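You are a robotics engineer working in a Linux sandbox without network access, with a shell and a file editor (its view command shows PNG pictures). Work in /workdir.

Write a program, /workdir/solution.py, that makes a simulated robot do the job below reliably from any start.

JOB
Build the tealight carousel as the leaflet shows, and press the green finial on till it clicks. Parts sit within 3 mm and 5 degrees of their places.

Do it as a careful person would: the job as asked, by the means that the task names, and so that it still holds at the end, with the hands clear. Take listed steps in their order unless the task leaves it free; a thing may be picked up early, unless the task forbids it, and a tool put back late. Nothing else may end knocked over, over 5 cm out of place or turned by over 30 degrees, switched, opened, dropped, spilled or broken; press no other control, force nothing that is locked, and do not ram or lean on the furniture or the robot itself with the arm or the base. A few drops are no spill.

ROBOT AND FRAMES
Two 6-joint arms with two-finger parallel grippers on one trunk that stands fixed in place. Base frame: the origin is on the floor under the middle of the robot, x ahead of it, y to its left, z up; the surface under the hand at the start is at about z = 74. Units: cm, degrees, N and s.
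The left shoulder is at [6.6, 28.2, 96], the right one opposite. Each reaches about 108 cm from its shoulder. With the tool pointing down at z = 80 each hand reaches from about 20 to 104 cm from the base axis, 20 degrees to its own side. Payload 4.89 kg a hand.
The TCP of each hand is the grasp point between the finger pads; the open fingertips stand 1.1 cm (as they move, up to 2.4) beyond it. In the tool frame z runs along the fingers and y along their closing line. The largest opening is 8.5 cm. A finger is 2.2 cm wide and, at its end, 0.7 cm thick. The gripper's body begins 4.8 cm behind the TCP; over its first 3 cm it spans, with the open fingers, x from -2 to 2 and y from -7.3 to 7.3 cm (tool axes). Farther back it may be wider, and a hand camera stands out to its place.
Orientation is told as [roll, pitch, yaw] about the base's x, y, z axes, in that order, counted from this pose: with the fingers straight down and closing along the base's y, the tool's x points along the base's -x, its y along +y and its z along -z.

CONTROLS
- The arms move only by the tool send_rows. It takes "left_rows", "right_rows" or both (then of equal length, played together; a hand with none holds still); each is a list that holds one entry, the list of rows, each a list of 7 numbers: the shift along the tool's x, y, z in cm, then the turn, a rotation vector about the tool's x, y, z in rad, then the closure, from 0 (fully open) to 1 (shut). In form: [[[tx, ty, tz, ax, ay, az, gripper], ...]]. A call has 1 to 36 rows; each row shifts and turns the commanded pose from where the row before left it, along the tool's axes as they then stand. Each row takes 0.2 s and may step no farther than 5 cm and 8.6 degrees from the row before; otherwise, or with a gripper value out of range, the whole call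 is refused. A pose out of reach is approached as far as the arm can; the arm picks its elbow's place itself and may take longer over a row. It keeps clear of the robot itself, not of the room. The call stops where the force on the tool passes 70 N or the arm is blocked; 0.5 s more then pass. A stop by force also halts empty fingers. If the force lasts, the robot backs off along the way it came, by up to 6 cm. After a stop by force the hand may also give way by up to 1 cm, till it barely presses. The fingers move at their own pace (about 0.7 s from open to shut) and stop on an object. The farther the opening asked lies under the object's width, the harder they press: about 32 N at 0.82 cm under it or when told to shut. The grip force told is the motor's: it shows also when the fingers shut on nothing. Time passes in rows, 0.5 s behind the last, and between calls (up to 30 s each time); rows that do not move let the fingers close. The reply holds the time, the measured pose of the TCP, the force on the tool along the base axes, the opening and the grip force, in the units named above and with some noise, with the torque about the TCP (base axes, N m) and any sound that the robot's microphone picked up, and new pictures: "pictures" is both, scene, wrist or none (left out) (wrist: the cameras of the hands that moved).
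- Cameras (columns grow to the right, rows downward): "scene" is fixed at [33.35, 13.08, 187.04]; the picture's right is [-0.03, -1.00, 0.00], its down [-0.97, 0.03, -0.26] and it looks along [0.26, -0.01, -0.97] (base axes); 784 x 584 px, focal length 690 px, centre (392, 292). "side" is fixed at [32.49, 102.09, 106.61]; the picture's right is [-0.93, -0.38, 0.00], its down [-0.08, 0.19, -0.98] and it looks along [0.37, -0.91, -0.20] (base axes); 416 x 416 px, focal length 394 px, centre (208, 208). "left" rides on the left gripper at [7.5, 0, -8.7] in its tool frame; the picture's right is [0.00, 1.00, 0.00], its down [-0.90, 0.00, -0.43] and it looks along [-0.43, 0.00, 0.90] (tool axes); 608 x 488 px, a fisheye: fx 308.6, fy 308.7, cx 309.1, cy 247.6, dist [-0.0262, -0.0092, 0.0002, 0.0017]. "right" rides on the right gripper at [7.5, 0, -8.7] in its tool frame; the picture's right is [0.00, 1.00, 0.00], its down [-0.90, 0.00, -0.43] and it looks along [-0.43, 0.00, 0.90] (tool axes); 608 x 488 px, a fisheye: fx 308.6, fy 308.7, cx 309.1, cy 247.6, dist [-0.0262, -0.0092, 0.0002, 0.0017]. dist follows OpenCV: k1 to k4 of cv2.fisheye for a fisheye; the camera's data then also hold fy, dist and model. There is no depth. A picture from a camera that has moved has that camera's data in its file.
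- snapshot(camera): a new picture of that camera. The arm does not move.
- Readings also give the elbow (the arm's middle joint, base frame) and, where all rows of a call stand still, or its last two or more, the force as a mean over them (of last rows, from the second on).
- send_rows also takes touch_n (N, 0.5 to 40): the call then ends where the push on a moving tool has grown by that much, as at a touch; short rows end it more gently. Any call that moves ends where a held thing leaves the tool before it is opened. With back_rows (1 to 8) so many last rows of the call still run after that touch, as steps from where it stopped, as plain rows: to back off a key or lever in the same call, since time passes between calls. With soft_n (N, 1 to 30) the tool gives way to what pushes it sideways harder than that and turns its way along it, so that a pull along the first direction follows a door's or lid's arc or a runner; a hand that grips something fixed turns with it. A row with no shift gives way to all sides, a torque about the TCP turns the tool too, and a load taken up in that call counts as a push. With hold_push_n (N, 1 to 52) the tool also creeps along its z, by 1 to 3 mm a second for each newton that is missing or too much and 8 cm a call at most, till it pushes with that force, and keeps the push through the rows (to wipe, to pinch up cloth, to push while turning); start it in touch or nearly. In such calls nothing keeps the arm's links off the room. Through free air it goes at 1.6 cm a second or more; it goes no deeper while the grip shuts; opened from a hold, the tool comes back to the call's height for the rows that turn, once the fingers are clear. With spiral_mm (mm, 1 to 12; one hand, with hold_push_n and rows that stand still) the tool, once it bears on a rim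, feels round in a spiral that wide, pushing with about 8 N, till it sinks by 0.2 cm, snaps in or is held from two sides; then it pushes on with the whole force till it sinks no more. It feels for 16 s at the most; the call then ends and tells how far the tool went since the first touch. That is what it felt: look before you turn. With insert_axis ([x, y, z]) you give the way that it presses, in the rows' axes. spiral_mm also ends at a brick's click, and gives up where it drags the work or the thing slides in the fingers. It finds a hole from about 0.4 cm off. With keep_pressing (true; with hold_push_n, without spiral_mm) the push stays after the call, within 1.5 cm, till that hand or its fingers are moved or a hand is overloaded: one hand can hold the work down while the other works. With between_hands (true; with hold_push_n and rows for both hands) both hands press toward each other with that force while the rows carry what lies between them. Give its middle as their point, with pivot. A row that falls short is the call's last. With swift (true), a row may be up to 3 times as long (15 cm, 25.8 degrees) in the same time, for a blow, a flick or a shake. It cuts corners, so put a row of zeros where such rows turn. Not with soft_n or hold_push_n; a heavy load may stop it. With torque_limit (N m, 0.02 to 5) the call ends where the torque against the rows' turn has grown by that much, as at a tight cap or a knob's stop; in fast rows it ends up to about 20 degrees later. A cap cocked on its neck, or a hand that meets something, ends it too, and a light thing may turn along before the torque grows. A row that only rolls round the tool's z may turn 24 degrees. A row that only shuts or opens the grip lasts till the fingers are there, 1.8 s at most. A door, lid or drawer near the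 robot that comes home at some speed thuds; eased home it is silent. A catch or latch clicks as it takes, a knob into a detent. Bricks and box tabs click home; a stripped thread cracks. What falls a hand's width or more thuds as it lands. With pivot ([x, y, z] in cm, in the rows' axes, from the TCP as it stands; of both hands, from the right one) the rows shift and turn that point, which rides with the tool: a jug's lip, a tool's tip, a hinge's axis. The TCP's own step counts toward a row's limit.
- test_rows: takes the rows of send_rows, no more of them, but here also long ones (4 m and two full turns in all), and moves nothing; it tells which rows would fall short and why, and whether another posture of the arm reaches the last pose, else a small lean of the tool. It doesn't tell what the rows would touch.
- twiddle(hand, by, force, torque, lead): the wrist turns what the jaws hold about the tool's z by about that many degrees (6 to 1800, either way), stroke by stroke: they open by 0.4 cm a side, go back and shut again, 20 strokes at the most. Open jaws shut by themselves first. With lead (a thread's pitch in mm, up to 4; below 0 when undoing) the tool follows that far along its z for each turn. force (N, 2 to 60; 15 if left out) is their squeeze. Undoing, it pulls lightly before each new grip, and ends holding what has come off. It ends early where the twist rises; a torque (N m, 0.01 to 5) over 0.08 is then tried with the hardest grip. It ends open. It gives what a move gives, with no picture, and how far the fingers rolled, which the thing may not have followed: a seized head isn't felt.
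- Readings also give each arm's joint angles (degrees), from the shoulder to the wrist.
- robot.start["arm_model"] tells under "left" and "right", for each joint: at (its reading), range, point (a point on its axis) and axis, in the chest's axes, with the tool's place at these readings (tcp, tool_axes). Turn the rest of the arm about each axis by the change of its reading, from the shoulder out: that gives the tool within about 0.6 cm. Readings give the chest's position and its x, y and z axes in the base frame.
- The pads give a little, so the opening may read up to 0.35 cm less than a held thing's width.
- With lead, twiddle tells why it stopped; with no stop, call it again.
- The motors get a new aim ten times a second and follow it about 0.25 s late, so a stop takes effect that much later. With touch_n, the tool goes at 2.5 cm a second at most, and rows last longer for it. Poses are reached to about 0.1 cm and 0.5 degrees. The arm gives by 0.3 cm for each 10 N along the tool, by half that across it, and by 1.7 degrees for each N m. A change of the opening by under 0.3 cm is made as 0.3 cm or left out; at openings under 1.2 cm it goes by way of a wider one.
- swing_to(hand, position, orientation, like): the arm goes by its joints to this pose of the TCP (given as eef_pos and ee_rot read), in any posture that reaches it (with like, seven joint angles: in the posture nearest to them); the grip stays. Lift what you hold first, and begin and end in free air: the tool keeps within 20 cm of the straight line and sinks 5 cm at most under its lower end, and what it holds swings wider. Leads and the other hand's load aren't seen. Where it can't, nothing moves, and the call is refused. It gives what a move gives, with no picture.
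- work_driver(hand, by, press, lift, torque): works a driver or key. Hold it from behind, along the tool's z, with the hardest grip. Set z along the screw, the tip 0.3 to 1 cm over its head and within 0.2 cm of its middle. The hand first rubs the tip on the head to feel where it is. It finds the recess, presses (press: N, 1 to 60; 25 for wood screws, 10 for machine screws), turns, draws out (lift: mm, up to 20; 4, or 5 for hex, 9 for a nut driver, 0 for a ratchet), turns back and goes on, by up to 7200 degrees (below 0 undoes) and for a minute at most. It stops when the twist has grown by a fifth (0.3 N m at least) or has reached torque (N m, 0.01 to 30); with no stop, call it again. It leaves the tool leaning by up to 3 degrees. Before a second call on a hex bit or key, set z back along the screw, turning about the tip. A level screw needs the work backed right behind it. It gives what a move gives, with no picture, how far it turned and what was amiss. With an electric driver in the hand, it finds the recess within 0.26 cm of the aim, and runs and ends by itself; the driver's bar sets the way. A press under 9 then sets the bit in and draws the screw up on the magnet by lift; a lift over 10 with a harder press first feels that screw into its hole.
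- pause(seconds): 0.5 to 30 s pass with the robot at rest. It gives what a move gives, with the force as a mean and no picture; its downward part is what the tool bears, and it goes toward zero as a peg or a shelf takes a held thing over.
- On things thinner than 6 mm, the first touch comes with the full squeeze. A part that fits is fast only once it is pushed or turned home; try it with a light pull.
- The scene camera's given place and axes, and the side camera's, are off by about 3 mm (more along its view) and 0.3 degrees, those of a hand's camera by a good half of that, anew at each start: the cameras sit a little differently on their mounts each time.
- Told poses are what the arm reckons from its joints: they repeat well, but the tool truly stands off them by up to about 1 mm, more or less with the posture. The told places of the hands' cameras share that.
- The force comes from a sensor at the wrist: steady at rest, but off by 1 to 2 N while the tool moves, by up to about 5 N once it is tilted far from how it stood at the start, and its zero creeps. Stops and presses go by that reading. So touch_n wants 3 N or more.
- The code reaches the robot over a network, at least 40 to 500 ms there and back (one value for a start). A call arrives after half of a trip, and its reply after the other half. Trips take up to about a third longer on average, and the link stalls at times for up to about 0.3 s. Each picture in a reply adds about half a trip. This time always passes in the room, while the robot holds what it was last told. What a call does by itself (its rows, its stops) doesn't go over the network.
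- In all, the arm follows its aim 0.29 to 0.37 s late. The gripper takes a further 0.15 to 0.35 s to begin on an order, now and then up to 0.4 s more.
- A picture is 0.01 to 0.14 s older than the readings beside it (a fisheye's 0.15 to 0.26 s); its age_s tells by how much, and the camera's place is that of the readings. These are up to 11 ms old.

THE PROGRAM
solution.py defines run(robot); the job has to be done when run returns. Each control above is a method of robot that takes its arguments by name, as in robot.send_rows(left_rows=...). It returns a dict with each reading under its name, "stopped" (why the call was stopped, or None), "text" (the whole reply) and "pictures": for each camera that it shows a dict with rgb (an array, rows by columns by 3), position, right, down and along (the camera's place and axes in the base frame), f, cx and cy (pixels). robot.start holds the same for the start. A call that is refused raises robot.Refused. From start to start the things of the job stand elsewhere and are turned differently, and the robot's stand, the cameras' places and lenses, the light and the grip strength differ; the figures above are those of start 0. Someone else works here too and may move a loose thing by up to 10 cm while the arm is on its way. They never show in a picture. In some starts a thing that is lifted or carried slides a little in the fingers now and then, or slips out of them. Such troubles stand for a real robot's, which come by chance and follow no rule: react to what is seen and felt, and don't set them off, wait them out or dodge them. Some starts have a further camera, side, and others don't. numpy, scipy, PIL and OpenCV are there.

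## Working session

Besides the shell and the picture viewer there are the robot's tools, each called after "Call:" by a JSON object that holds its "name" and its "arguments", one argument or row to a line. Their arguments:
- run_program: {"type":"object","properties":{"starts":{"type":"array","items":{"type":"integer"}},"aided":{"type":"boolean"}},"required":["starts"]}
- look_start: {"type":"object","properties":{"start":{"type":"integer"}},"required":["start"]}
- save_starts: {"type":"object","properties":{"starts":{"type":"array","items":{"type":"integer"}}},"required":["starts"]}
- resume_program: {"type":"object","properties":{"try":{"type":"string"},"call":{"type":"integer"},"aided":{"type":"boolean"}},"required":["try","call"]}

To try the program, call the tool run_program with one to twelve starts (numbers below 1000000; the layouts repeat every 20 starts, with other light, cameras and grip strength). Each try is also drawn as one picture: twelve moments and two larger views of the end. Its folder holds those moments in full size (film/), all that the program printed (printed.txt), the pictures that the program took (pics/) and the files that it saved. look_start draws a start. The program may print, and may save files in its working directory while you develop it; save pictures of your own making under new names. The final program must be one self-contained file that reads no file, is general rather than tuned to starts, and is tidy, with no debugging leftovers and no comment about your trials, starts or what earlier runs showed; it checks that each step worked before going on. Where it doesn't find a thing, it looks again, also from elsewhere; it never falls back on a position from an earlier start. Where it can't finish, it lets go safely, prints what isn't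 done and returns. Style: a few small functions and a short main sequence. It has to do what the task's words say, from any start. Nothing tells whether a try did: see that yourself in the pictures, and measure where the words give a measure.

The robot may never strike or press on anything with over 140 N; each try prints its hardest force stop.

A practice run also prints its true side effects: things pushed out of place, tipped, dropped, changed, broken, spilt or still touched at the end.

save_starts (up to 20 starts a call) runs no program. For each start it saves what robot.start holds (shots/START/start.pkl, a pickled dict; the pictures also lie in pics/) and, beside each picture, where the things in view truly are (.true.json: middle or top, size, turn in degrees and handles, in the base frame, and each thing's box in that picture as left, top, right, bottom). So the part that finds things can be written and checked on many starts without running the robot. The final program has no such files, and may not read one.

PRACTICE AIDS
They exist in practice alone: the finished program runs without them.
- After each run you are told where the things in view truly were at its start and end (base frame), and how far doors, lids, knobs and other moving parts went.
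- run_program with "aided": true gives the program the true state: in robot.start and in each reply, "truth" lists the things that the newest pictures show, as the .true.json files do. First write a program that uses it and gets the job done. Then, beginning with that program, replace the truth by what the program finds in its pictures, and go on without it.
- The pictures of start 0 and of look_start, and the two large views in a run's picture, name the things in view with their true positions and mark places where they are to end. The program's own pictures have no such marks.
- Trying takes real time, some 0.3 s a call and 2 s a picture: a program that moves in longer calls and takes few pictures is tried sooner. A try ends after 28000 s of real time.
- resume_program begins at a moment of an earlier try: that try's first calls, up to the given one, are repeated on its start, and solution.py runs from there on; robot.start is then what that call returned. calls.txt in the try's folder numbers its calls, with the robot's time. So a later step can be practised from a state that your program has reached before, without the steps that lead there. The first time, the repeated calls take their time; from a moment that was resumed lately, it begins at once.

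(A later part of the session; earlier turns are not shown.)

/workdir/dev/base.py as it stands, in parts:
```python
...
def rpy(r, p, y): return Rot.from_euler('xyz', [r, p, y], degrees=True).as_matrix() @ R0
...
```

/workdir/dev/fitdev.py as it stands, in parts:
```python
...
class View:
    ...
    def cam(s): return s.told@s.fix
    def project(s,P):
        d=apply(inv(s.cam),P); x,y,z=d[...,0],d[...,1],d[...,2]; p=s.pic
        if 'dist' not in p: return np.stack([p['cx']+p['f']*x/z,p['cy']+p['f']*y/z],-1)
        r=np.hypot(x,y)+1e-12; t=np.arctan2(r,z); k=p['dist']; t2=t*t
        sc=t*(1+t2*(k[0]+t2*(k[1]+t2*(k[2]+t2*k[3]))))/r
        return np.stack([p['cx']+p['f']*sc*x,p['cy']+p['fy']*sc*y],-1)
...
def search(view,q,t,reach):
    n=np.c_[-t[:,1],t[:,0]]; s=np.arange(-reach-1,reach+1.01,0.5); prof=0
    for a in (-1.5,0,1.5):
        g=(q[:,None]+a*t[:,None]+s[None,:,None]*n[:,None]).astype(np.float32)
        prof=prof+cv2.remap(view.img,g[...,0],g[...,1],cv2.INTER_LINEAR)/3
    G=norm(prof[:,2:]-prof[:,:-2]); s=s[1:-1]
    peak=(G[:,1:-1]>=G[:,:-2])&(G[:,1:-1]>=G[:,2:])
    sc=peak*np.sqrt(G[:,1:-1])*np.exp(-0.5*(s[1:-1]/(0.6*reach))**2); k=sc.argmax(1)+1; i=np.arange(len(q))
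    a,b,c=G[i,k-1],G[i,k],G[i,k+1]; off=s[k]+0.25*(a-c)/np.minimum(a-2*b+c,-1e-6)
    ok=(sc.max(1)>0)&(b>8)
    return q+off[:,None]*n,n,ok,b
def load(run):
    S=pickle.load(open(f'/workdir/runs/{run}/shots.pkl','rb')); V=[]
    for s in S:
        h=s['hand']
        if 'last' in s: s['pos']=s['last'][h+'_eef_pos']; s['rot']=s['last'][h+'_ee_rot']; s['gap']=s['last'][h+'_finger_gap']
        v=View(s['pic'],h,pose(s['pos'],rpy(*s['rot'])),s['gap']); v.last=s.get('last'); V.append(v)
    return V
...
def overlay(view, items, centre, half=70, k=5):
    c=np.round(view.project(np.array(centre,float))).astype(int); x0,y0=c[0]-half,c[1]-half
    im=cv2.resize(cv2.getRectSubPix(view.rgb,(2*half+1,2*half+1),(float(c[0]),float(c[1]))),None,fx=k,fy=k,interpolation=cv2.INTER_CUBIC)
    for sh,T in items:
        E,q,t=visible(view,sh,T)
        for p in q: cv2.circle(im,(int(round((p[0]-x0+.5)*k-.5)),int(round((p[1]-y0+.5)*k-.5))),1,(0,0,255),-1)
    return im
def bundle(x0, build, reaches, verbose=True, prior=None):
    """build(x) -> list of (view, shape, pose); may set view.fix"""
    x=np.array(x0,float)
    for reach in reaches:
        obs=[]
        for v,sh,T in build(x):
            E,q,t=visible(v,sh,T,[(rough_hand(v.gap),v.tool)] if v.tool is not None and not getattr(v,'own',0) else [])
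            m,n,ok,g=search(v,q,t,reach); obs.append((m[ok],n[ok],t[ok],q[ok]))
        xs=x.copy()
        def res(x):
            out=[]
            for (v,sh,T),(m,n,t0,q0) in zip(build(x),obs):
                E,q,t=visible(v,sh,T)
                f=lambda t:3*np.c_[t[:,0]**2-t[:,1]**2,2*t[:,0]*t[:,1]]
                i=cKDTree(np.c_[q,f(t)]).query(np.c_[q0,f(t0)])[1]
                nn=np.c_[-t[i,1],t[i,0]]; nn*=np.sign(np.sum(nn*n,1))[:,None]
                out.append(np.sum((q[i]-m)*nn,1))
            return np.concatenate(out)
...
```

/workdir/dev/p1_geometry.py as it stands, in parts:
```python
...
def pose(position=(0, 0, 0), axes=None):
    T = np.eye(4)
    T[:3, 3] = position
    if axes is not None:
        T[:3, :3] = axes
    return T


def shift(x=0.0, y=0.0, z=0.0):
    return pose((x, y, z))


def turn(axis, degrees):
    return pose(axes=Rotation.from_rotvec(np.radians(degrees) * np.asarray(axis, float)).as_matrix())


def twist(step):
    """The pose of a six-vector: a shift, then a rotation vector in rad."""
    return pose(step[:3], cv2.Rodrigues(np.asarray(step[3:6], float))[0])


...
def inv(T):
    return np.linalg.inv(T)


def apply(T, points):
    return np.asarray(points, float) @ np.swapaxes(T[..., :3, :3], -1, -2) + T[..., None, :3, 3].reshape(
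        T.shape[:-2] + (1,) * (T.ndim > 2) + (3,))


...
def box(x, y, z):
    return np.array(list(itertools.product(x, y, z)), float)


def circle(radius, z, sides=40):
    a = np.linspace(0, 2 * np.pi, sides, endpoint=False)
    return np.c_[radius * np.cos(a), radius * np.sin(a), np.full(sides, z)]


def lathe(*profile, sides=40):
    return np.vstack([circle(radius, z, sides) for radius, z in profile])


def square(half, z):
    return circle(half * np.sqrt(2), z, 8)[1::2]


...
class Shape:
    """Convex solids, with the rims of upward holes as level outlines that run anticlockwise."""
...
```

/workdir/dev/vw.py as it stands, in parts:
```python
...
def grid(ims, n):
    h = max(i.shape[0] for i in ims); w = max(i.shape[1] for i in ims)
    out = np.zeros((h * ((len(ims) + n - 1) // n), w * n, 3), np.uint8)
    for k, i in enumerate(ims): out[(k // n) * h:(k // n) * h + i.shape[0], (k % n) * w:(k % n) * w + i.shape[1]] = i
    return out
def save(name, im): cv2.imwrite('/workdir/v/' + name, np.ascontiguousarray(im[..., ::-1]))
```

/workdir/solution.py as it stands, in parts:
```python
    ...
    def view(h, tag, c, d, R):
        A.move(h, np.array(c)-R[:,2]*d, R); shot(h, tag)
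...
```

View /workdir/v/a.png

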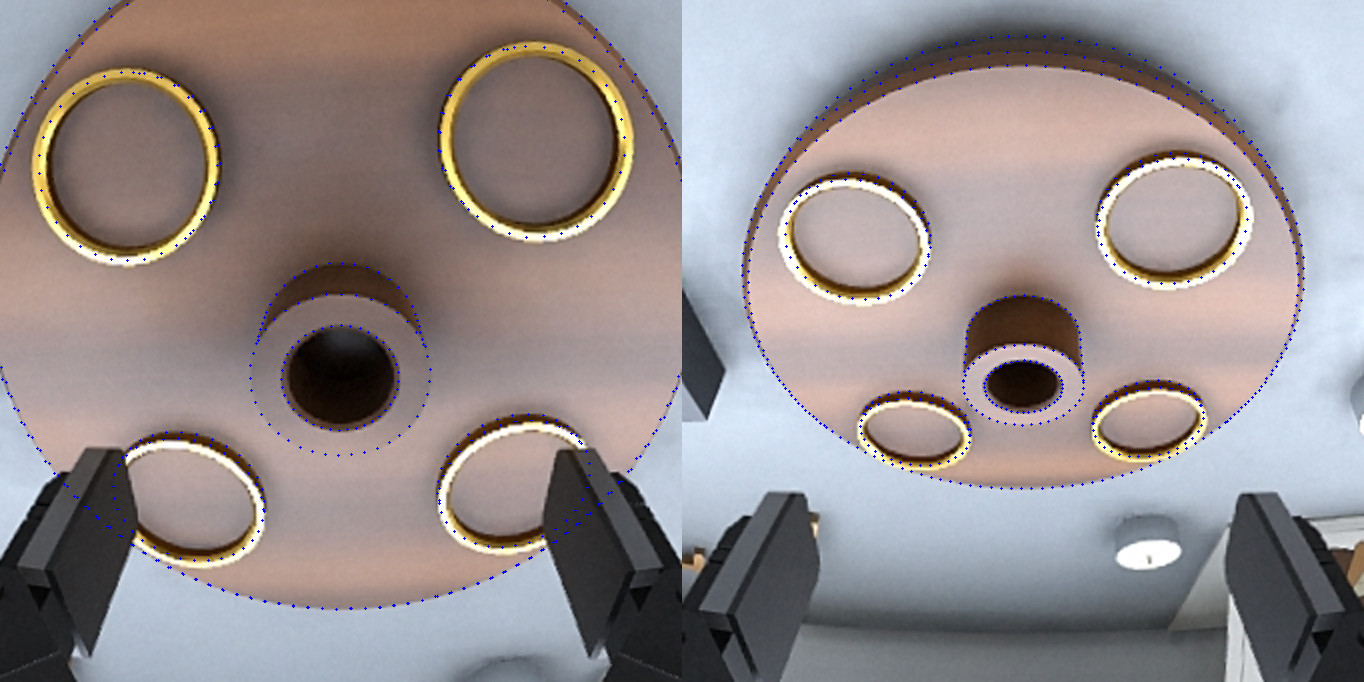

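View /workdir/v/b.png

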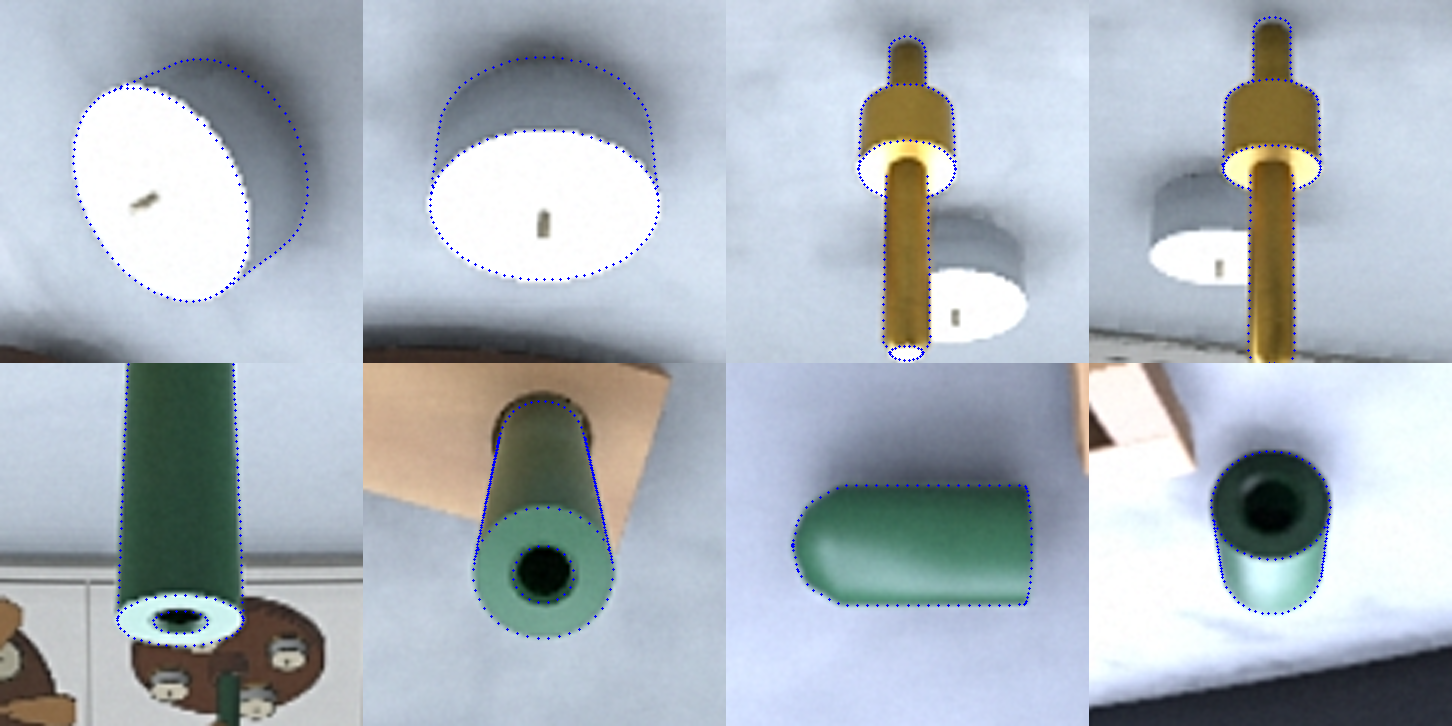

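```bash
cd /workdir/dev; python3 - <<'EOF'
s=open('fitdev.py').read()
s=s.replace("    return q+off[:,None]*n,n,ok,b\n","    search.sign=np.sign((prof[i,k+3-(k+3>=prof.shape[1])]-prof[i,k-1]).sum(1))\n    return q+off[:,None]*n,n,ok,b\n")
s=s.replace("obs.append((m[ok],n[ok],t[ok],q[ok]))","obs.append((m[ok],n[ok],t[ok],q[ok],search.sign[ok]))")
s=s.replace("(m,n,t0,q0) in zip","(m,n,t0,q0,sg) in zip").replace("out.append(np.sum((q[i]-m)*nn,1))","out.append(np.sum((q[i]-m)*nn,1)-sg*getattr(v,'bias',0))")
open('fitdev.py','w').write(s)
EOF
cat > t1.py <<'EOF'
from fitdev import *
V=load('005_start0'); W=load('003_start0')
np.set_printoptions(precision=3,suppress=True,linewidth=200)
def hub(R,h,rh,half,rb):
    return Shape([lathe((R,0),(R,h))],[circle(rb,h,20)]+[apply(turn(Z,60*k)@shift(rh),square(half,h)) for k in range(6)],pitch=0.2)
def base(R,h0,R1,h,rs,hs,rh,d,ro,hr):
    return Shape([lathe((R,0),(R,h0),(R1,h),sides=64),lathe((rs,h),(rs,hs))]+[apply(turn(Z,45+90*k)@shift(d),lathe((ro,h),(ro,hr),sides=32)) for k in range(4)],[circle(rh,hs)],pitch=.5)
out={}
for hand,hv in (('left',V[0:13]+W[17:22]),('right',V[22:35]+W[22:23])):
    def build(x):
        sh=hub(*x[12:17]); T=shift(37.9,13.5,74)@turn(Z,-176)@twist(x[:6])
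        for v in hv: v.fix=twist(x[6:12]); v.bias=x[17]
        return [(v,sh,T) for v in hv]
    for pr in (.3,.0001):
        x0=np.r_[np.zeros(12),2.9,2.6,1.85,0.43,0.42,0]
        x=bundle(x0,build,(8,5,3,2),False,prior=[1]*3+[.002,.002,.1]+[.3]*3+[.003]*3+[pr]+[.3]*5)
        print(hand,x[:6],x[6:9],np.degrees(x[9:12]),x[12:])
    out[hand]=twist(x[6:12])
hv=W[13:17]+V[19:22]+W[12:13]
def build(x):
    sh=base(*x[12:22]); T=shift(63.8,7.8,74)@turn(Z,-86)@twist(x[:6])
    for v in hv: v.fix=twist(x[6:12]); v.bias=x[22]
    return [(v,sh,T) for v in hv]
x=bundle(np.r_[np.zeros(12),9.8,1.55,9.5,1.8,1.9,4,1.23,6.55,2.22,2.15,0],build,(8,5,3,2),False,prior=[1]*3+[.002,.002,.1]+[.3]*3+[.003]*3+[.3]*11)
print(x[:6],x[6:9],np.degrees(x[9:12]),x[12:])
pickle.dump(out,open('fix0.pkl','wb'))
EOF
time python3 t1.py
```

```text
left [ 0.017  0.09   0.021 -0.     0.002 -0.005] [0.029 0.049 0.264] [-0.082  0.201 -0.308] [2.89  2.609 1.817 0.413 0.413 0.069]
left [ 0.019  0.091  0.005 -0.     0.001 -0.009] [0.07  0.081 0.197] [ 0.048  0.048 -0.101] [2.9   2.627 1.824 0.414 0.414 0.062]
right [-0.105 -0.053 -0.077  0.001  0.    -0.01 ] [-0.049 -0.127  0.358] [ 0.035  0.12  -0.078] [2.903 2.624 1.824 0.408 0.405 0.134]
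right [-0.105 -0.053 -0.078  0.001  0.001 -0.009] [-0.056 -0.123  0.371] [ 0.05   0.149 -0.075] [2.9   2.625 1.823 0.407 0.404 0.132]
[ 0.085 -0.006  0.409  0.003 -0.    -0.007] [0.057 0.033 0.202] [-0.071  0.079 -0.058] [ 9.799  1.167  9.506  1.447  1.905  3.651  1.23   6.451  2.125  1.79  -0.03 ]
real	0m11.372s
user	0m13.259s
sys	0m0.388s
```

```bash
cd /workdir/dev; cat > t1.py <<'EOF'
from fitdev import *
V=load('005_start0'); W=load('003_start0'); G=load('004_start0')
out=pickle.load(open('fix0.pkl','rb'))
for v in V+W+G: v.fix=out[v.hand]
np.set_printoptions(precision=3,suppress=True,linewidth=200)
def vane(a0,a1,w,h,pw,pl,ch,chh,tw,th,b0,w0,b1,w1,b2,w2,zc):
    outline=[(b0,w0),(b1,w1),(b2,w2)]
    blade=np.array([(x,s*y,t*th) for x,y in outline for s in (1,-1) for t in (1,-1)])
    return Shape([box((-a0,a1),(-w,w),(0,h)),np.vstack([square(pw,0.05),square(pw,-pl+chh),square(pw-ch,-pl)]),apply(shift(z=zc)@turn(X,np.degrees(tw)),blade)])
def lying(c,yaw,roll):
    return shift(*c)@turn(Z,yaw)@turn(Y,-8.5)@turn(X,roll)@shift(-4.6,0,0.15)
p0=[.4,3.1,.4,1.2,.375,2.0,.12,.15,.55,.1,2.8,.7,8.4,2,9.6,1.1,.6]
ims=[]
for tw in (.55,-.55):
    p0[8]=tw; sh=vane(*p0)
    ims+=[overlay(W[23],[(sh,lying([35.5,-2.3,75.1],-13,-90))],[35.5,-2.3,75.1],125,2),overlay(W[33],[(sh,lying([46.1,-20.5,75.1],-114,-90))],[46.1,-20.5,75.1],125,2)]
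vw.save('a.png',vw.grid(ims,2))
EOF
time python3 t1.py
```

```text
real	0m0.963s
user	0m0.753s
sys	0m0.400s
```

View /workdir/v/a.png

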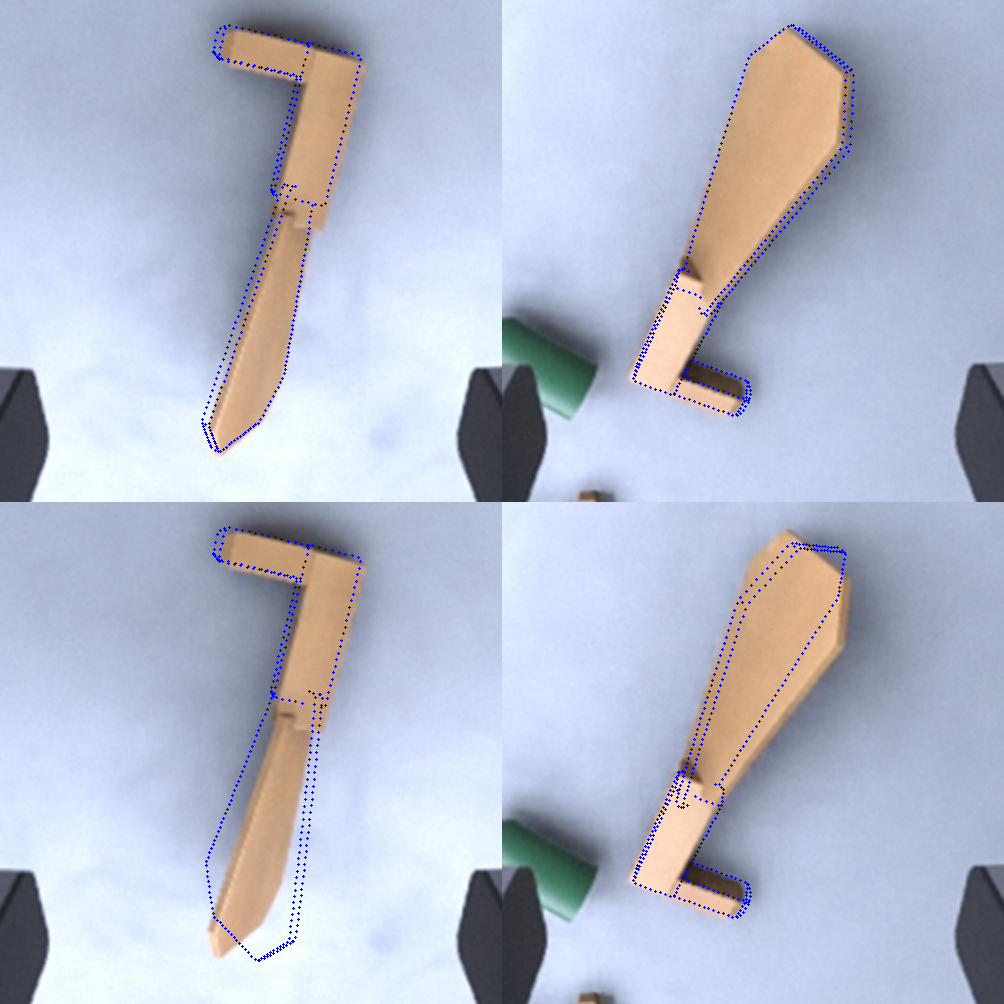

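```bash
cd /workdir/dev; python3 - <<'EOF'
s=open('t1.py').read()
s=s[:s.index('p0=[')]+'''
p0=[.4,3.6,.4,1.2,.375,1.8,.12,.15,.55,.1,3.3,.7,8.4,2,9.6,1.1,.7]
A=W[22:28]; B=W[32:39]+V[35:39]
def build(x):
    sh=vane(*x[12:]); Ta=lying([35.5,-2.3,75.1],-13,-90)@twist(x[:6]); Tb=lying([46.1,-20.5,75.1],-114,-90)@twist(x[6:12])
    return [(v,sh,Ta) for v in A]+[(v,sh,Tb) for v in B]
x=bundle(np.r_[np.zeros(12),p0],build,(10,8,5,3,2,2),prior=[1,1,1,.1,.1,.1]*2+[.3]*17)
print(x[:12]); print(dict(zip('a0,a1,w,h,pw,pl,ch,chh,tw,th,b0,w0,b1,w1,b2,w2,zc'.split(','),x[12:].round(3).tolist())))
it=build(x)
for v,s,T in (it[0],it[-1]): print(T, [apply(T,c)[:,2].min() for c in s.solids])
vw.save('a.png',vw.grid([overlay(v,[(s,T)],apply(T,[4.6,0,0]),125,2) for v,s,T in (it[1],it[3],it[6],it[8],it[13],it[14])],3))
'''
open('t1.py','w').write(s)
EOF
time python3 t1.py
```

```text
10 5257 med 0.386 in1 0.75
8 5253 med 0.336 in1 0.82
5 5240 med 0.303 in1 0.89
3 5050 med 0.284 in1 0.92
2 4930 med 0.271 in1 0.95
2 4933 med 0.273 in1 0.95
[ 0.084  0.043  0.154 -0.004  0.008 -0.002 -0.118 -0.002  0.131 -0.004  0.008 -0.   ]
{'a0': 0.388, 'a1': 3.574, 'w': 0.379, 'h': 1.178, 'pw': 0.403, 'pl': 2.014, 'ch': 0.17, 'chh': 0.263, 'tw': 0.531, 'th': 0.096, 'b0': 3.309, 'w0': 0.909, 'b1': 8.478, 'w1': 1.889, 'b2': 9.574, 'w2': 1.193, 'zc': 0.582}
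[[ 0.962  0.145  0.233 31.223]
 [-0.23  -0.037  0.972 -1.   ]
 [ 0.149 -0.989 -0.003 74.39 ]
 [ 0.     0.     0.     1.   ]] [np.float64(73.95457825073134), np.float64(73.93106824272034), np.float64(73.99461155563841)]
[[ -0.409  -0.064   0.91   48.255]
 [ -0.9    -0.133  -0.414 -16.351]
 [  0.148  -0.989  -0.003  74.405]
 [  0.      0.      0.      1.   ]] [np.float64(73.96898140474298), np.float64(73.94599372089887), np.float64(73.99478299148916)]
real	0m3.605s
user	0m4.008s
sys	0m0.430s
```

View /workdir/v/a.png

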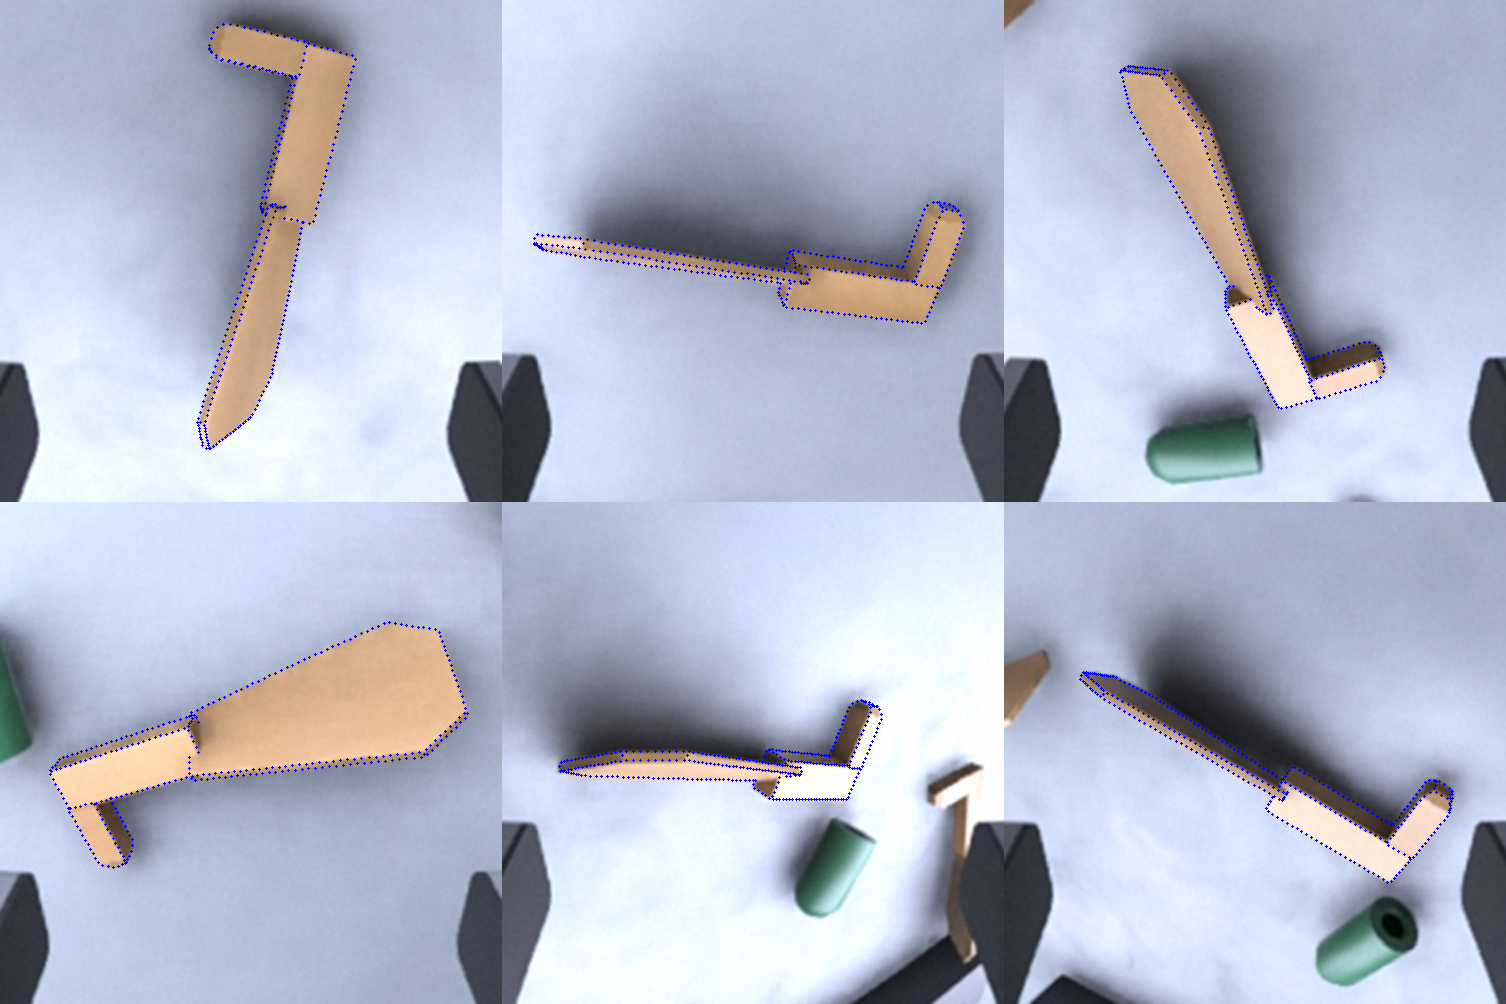

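```bash
cd /workdir/dev
cat > t1.py <<'EOF'
from fitdev import *
V=load('005_start0'); W=load('003_start0'); G=load('004_start0')
out=pickle.load(open('fix0.pkl','rb'))
for v in V+W+G: v.fix=out[v.hand]
np.set_printoptions(precision=3,suppress=True,linewidth=200)
ims=[]
k=22
for i,ax,off in ((9,0,1.0),(11,1,-1.3),(12,1,-1.3),(14,1,-1.3)):
    v=G[i]; T=pose(v.last['right_eef_pos'],rpy(*v.last['right_ee_rot']))
    a,b=np.meshgrid(np.arange(-10*k,10*k)/k,np.arange(-28*k,4*k)/k)
    P=np.stack([a,0*a+off,b] if ax==0 else [0*a+off,a,b],-1)
    print(apply(inv(T),v.cam[:3,3]))
    q=v.project(apply(T,P)).astype(np.float32); im=cv2.remap((255*(v.rgb/255)**.6).astype(np.uint8),q[...,0],q[...,1],cv2.INTER_CUBIC)
    for x in range(-10,11,2):
        for z in range(-28,5,2): cv2.circle(im,((x+10)*k,(z+28)*k),2 if x and z else 3,(255,0,0) if x%10 and z%10 else (255,255,0),-1)
    ims.append(im)
vw.save('a.png',vw.grid(ims,4))
def pads(gap,hw,t,tip,L): return Shape([box((-hw,hw),(s*gap/2,s*(gap/2+t)),(tip-L,tip)) for s in (1,-1)],pitch=.1)
for vs in ([V[12],V[0],W[17]],[V[34],V[22],G[0]],*[[g] for g in G[1:9]]):
    g=vs[0].gap
    for v in vs: v.own=1
    def build(x): return [(v,pads(*x[3:]),v.tool@shift(*x[:3])) for v in vs]
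    x=bundle([0,0,0,max(g,.02),1.1,.75,2.4-1.3*(g/8.53)**2.3,3.75],build,(5,3,2,2),False,prior=[.3,.3,1e-4,.3,.3,.3,.3,.3])
    print(vs[0].hand,g,x)
    if g>8: v,s,T=build(x)[0]; ims.append(overlay(v,[(s,T)],apply(T,[0,-4.5,-.5]),65,5))
vw.save('b.png',vw.grid(ims[4:],2))
EOF
time python3 t1.py
```

```text
[ 0.199 32.687 -5.169]
[32.773 -0.176 -4.961]
[32.682  0.214 -4.973]
[32.684 -0.04  -4.979]
left 8.53 [ 0.003 -0.07   0.     8.6    1.097  0.656  1.129  3.733]
right 8.53 [-0.026  0.051 -0.     8.626  1.088  0.653  1.082  3.725]
right 6.84 [-0.052  0.011 -0.     6.919  1.075  0.654  1.572  3.643]
right 5.13 [-0.053  0.023 -0.     5.255  1.072  0.662  1.944  3.632]
right 4.23 [-0.055 -0.01   0.     4.209  1.082  0.657  2.146  3.67 ]
right 3.45 [-0.059 -0.006  0.     3.418  1.081  0.657  2.242  3.67 ]
right 2.52 [-0.086 -0.05  -0.     2.536  1.078  0.661  2.305  3.634]
right 1.71 [-0.161 -0.039 -0.     1.75   1.094  0.665  2.309  3.589]
right 0.87 [-0.222 -0.055 -0.     0.896  1.108  0.669  2.33   3.464]
right 0.0 [-0.039  0.026 -0.     0.001  1.069  0.647  2.389  3.729]
real	0m2.031s
user	0m1.791s
sys	0m0.444s
```

View /workdir/v/a.png

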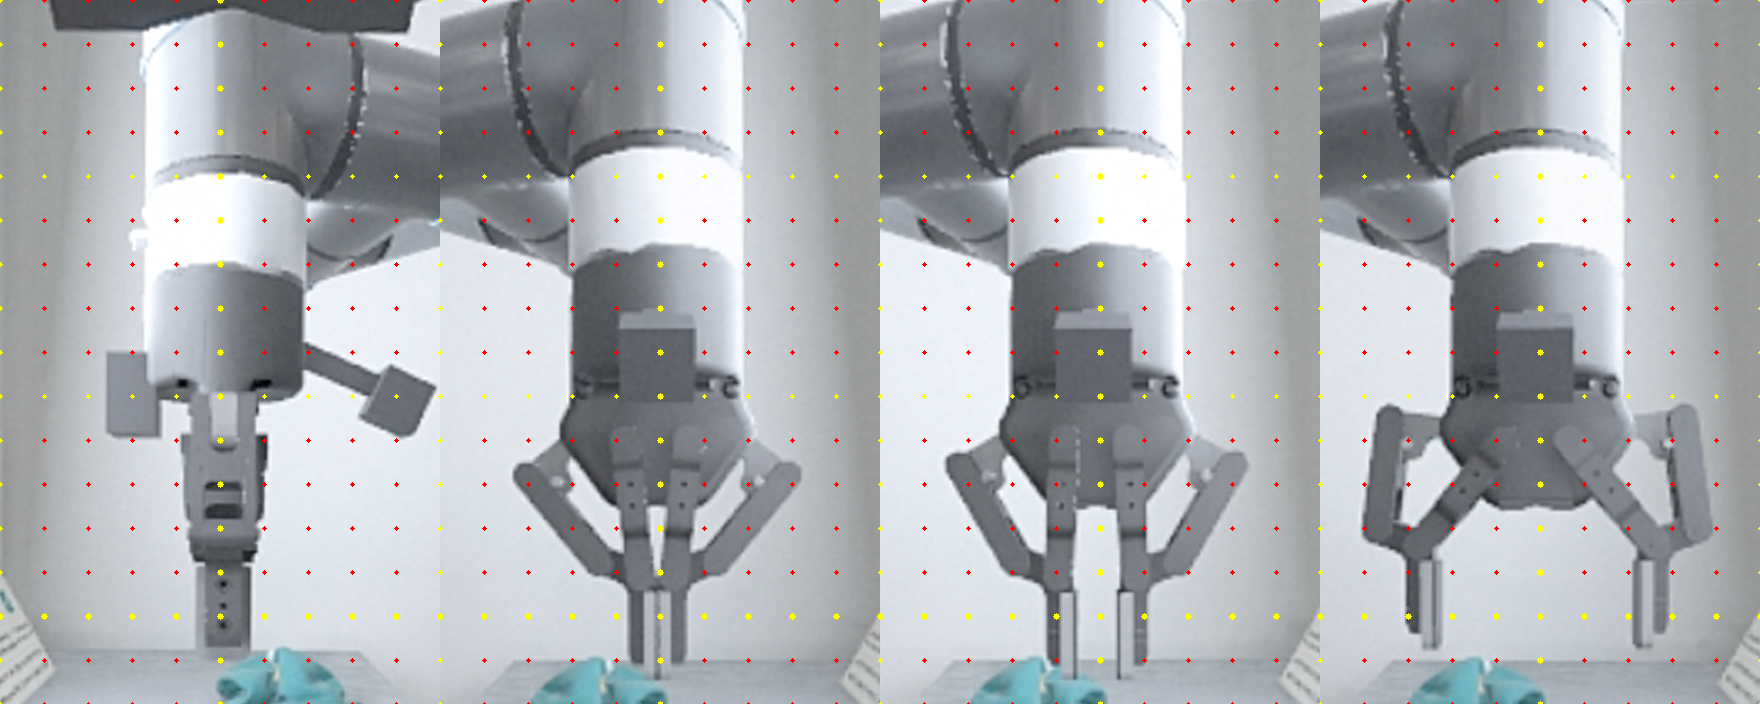

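View /workdir/v/b.png

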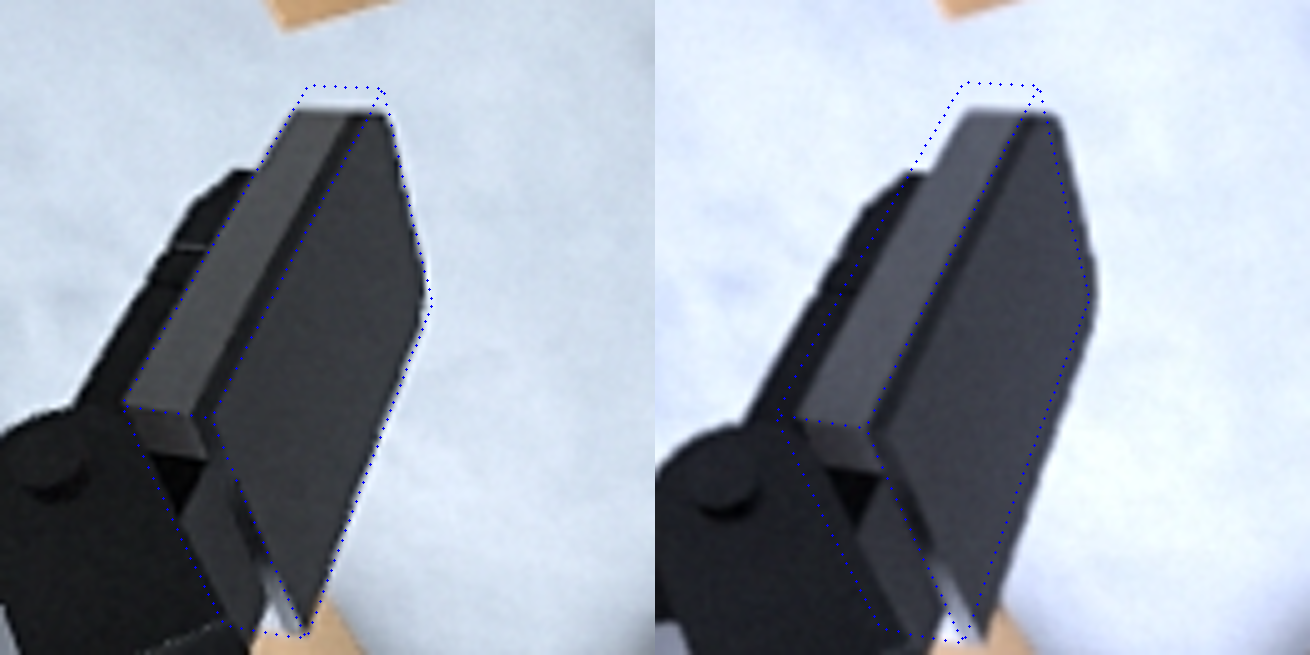

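```bash
cd /workdir/dev
cat > t1.py <<'EOF'
from fitdev import *
import fitdev
V=load('005_start0'); W=load('003_start0'); G=load('004_start0')
out=pickle.load(open('fix0.pkl','rb'))
for v in V+W+G: v.fix=out[v.hand]
np.set_printoptions(precision=3,suppress=True,linewidth=200)
ims=[]
def pads(gap,hw,t,tip,c,L=3.72):
    sh=Shape([[(x,s*(gap/2+y),z) for y in (0,t) for sx in (1,-1) for x,z in ((sx*hw,tip-L),(sx*hw,tip-c),(sx*(hw-.3*c),tip-.3*c),(sx*(hw-c),tip))] for s in (1,-1)],pitch=.05)
    E=sh.edges; eye=np.array([7.5,0,-8.7])
    f1=np.sum((eye-E[:,0])*E[:,2],1)>0; f2=np.sum((eye-E[:,0])*E[:,3],1)>0
    sh.edges=E[(f1!=f2)&((E[:,0,2]>tip-1.0)|((E[:,0,0]<-1)&(E[:,0,2]>tip-L+.5)))]
    return sh
for vs in ([V[12],V[0],W[17]],[V[34],V[22],G[0]],*[[g] for g in G[1:9]]):
    g=vs[0].gap
    for v in vs: v.own=1
    def build(x): return [(v,pads(*x[3:]),v.tool@shift(*x[:3])) for v in vs]
    x=bundle([0,0,0,max(g,.02),1.1,.67,2.41-5.7+np.sqrt(5.7**2-(g/2-.6)**2),.3],build,(8,5,3,2,2),False,prior=[.3,.3,1e-4,.3,.001,.3,.3,.3])
    print(vs[0].hand,g,x)
    if g>8: v,s,T=build(x)[0]; ims+=[overlay(v,[(s,T)],apply(T,[0,sg*4.5,-.5]),55,4) for sg in (1,-1)]
vw.save('b.png',vw.grid(ims,4))
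EOF
time python3 t1.py
cat > t2.py <<'EOF'
from fitdev import *
import json
from PIL import Image, ImageDraw
def truth(s):
    seen={}
    for c in ['scene','left','right','side']:
        for x in json.load(open(f'../shots/{s}/pics/000_{c}.true.json'))['things']: seen[(x['name'],tuple(x['centre']))]=x
    return list(seen.values())
ims=[]
for s in range(20):
    d=pickle.load(open(f'../shots/{s}/start.pkl','rb')); v=View(d['pictures']['scene'])
    a,b=np.meshgrid(np.arange(125,20,-.25),np.arange(75,-65,-.25),indexing='ij')
    q=v.project(np.stack([a,b,0*a+74],-1)).astype(np.float32); im=cv2.remap(v.rgb,q[...,0],q[...,1],cv2.INTER_LINEAR)
    for x in (30,100,110):cv2.line(im,(0,(125-x)*4),(560,(125-x)*4),(255,0,0),1)
    for y in (60,-45):cv2.line(im,((75-y)*4,0),((75-y)*4,420),(255,0,0),1)
    ims.append(cv2.resize(im,None,fx=.68,fy=.68,interpolation=cv2.INTER_AREA))
vw.save('a.png',vw.grid(ims,5))
EOF
python3 t2.py
```

```text
left 8.53 [-0.158 -0.108  0.     8.698  1.1    0.687  1.326  0.428]
right 8.53 [-0.164  0.12   0.     8.639  1.1    0.657  1.241  0.444]
right 6.84 [-0.123 -0.072  0.     6.842  1.1    0.643  1.732  0.478]
right 5.13 [-0.088 -0.061  0.     5.137  1.1    0.638  2.096  0.479]
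right 4.23 [-0.083 -0.017  0.     4.231  1.1    0.638  2.243  0.474]
right 3.45 [-0.075 -0.014  0.     3.432  1.1    0.637  2.317  0.466]
right 2.52 [-0.002 -0.058 -0.     2.513  1.1    0.627  2.267  0.443]
right 1.71 [-0.026 -0.05  -0.     1.734  1.1    0.627  2.31   0.496]
right 0.87 [-0.078 -0.06  -0.     0.884  1.1    0.639  2.29   0.225]
right 0.0 [-0.086 -0.051 -0.     0.156  1.1    0.467  2.334  0.319]
real	0m3.230s
user	0m2.784s
sys	0m0.549s
```

View /workdir/v/b.png

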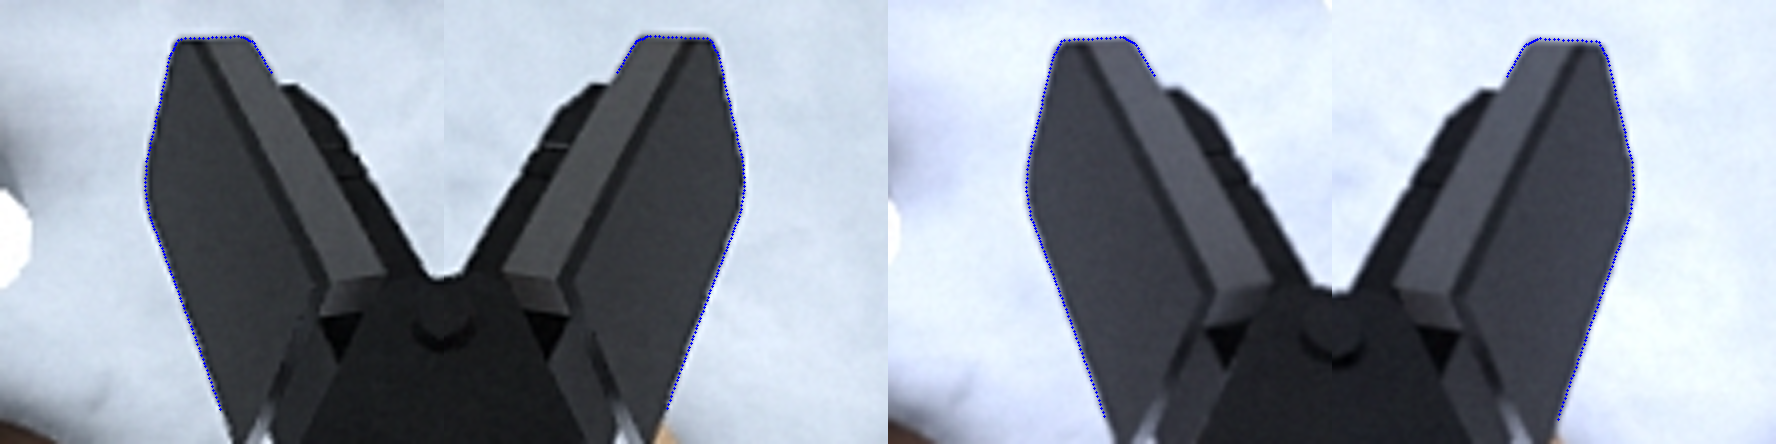

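View /workdir/v/a.png

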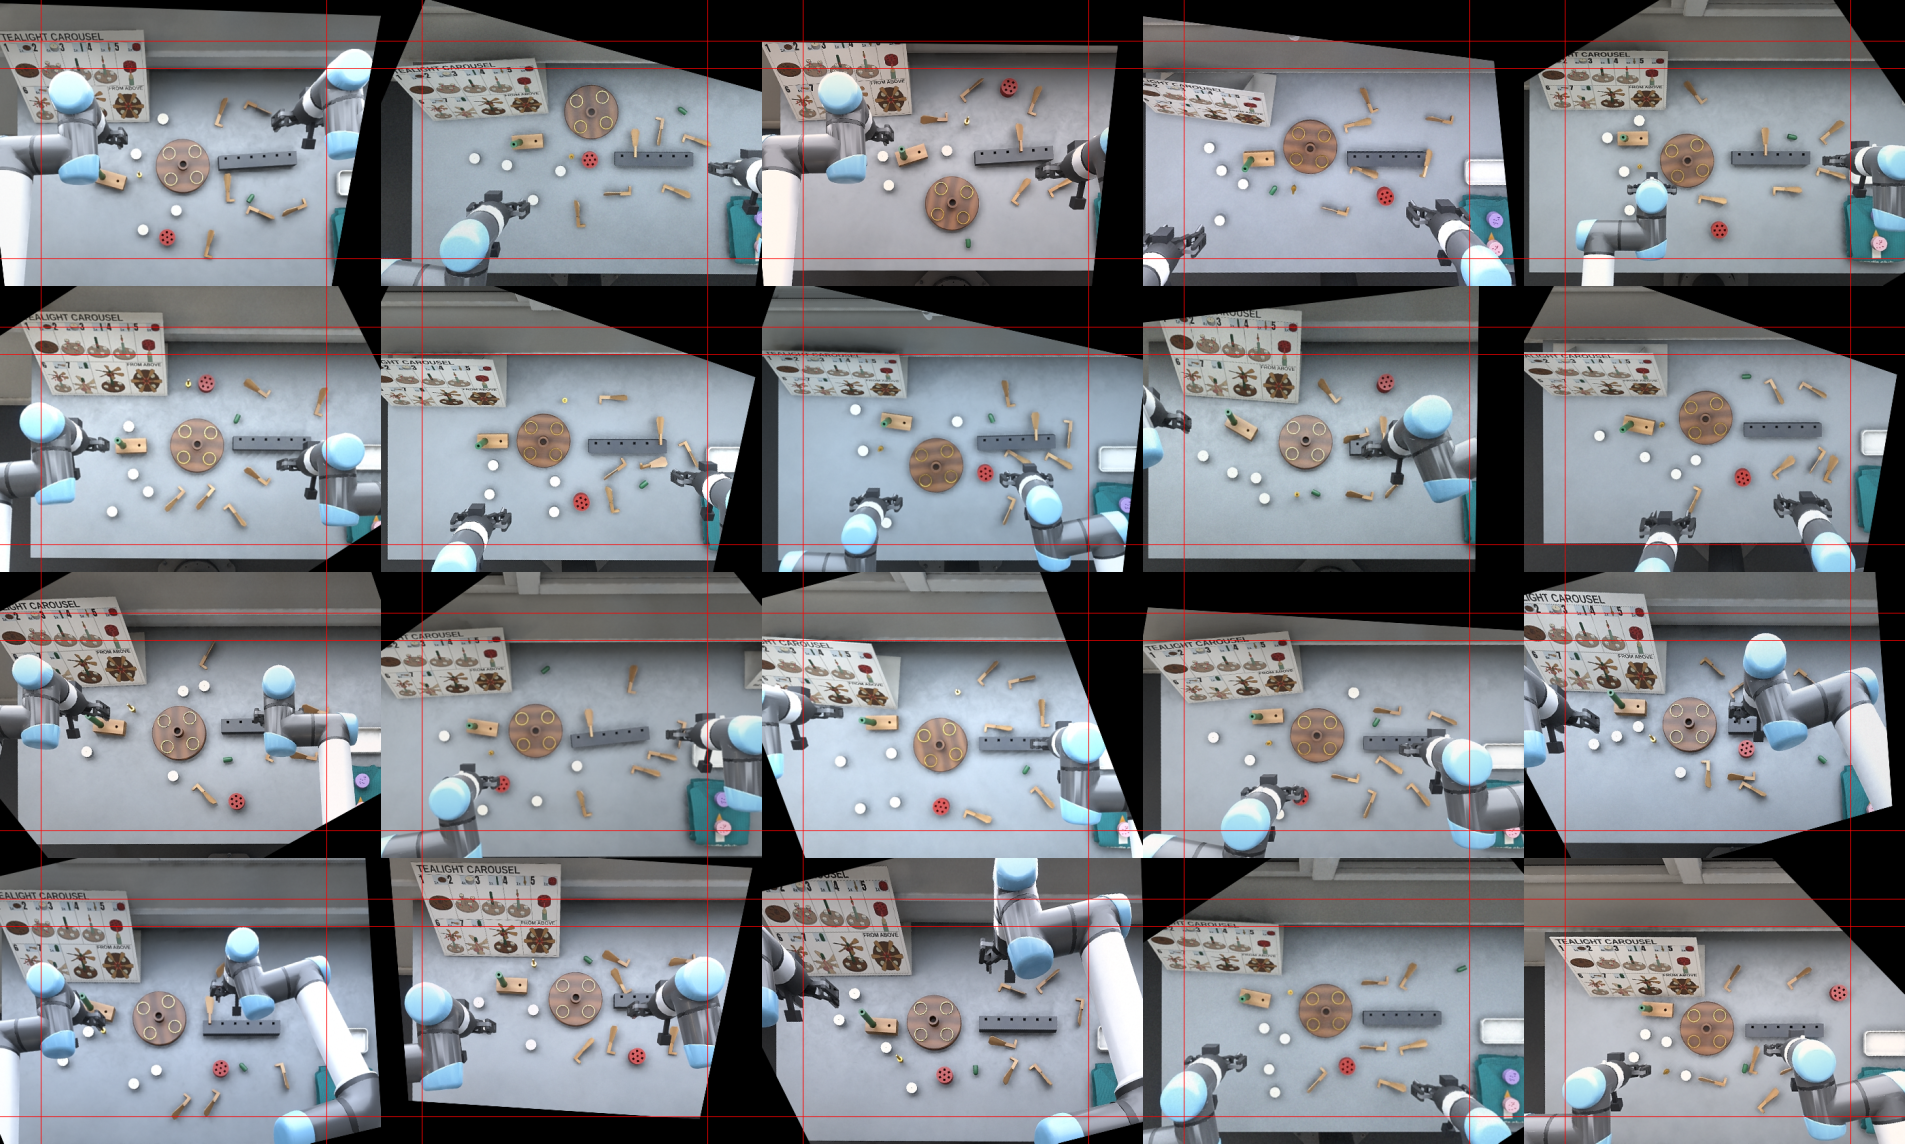

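```bash
cd /workdir/dev; cat > t2.py <<'EOF'
from fitdev import *
V=load('005_start0'); W=load('003_start0'); G=load('004_start0')
out=pickle.load(open('fix0.pkl','rb'))
for v in V+W+G: v.fix=out[v.hand]
np.set_printoptions(precision=3,suppress=True,linewidth=200)
for v in G[:9]+[V[34],V[22],V[23],V[30],V[12],V[0],V[1],V[8]]:
    g=v.rgb.astype(float).mean(2)
    dark=g[:,150:460]<90
    top=np.where(dark[270:330].sum(1)>8)[0][0]+270
    row=g[top+3]; d=np.where(row[150:460]<110)[0]+150
    print(v.hand,v.gap,top,d.min(),d.max(),(d.min()+d.max())/2, v.project(apply(v.tool,[1.1,0,1.5])), apply(inv(v.tool),v.cam[:3,3]), apply(inv(v.tool),v.told[:3,3]))
EOF
python3 t2.py
```

```text
right 8.53 299 150 430 290.0 [311.564 285.88 ] [ 7.38  -0.093 -8.308] [ 7.43  -0.036 -8.696]
right 6.84 291 216 415 315.5 [312.277 285.815] [ 7.346 -0.12  -8.301] [ 7.394 -0.063 -8.689]
right 5.13 286 239 382 310.5 [311.899 285.973] [ 7.372 -0.11  -8.327] [ 7.42  -0.052 -8.714]
right 4.23 284 251 370 310.5 [310.772 286.207] [ 7.376 -0.065 -8.284] [ 7.426 -0.008 -8.671]
right 3.45 282 262 359 310.5 [310.667 286.122] [ 7.366 -0.06  -8.301] [ 7.415 -0.003 -8.689]
right 2.52 282 273 347 310.0 [311.8   286.215] [ 7.377 -0.101 -8.294] [ 7.426 -0.044 -8.681]
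right 1.71 283 284 337 310.5 [311.533 285.171] [ 7.345 -0.083 -8.341] [ 7.394 -0.026 -8.729]
right 0.87 282 295 326 310.5 [311.861 286.574] [ 7.386 -0.098 -8.274] [ 7.436 -0.041 -8.661]
right 0.0 294 281 340 310.5 [312.009 286.503] [ 7.366 -0.098 -8.282] [ 7.415 -0.041 -8.669]
right 8.53 270 412 422 417.0 [307.165 286.786] [ 7.42   0.052 -8.286] [ 7.47   0.108 -8.674]
right 8.53 270 304 338 321.0 [307.365 287.064] [ 7.421  0.031 -8.282] [ 7.47   0.087 -8.67 ]
right 8.53 270 305 316 310.5 [307.231 288.833] [ 7.495  0.028 -8.302] [ 7.544  0.083 -8.69 ]
right 8.53 270 246 341 293.5 [308.772 286.24 ] [ 7.379 -0.029 -8.258] [ 7.429  0.027 -8.646]Traceback (most recent call last):
  File "/workdir/dev/t2.py", line 11, in <module>
    print(v.hand,v.gap,top,d.min(),d.max(),(d.min()+d.max())/2, v.project(apply(v.tool,[1.1,0,1.5])), apply(inv(v.tool),v.cam[:3,3]), apply(inv(v.tool),v.told[:3,3]))
                           ~~~~~^^
    return umr_minimum(a, axis, None, out, keepdims, initial, where)
ValueError: zero-size array to reduction operation minimum which has no identity
```

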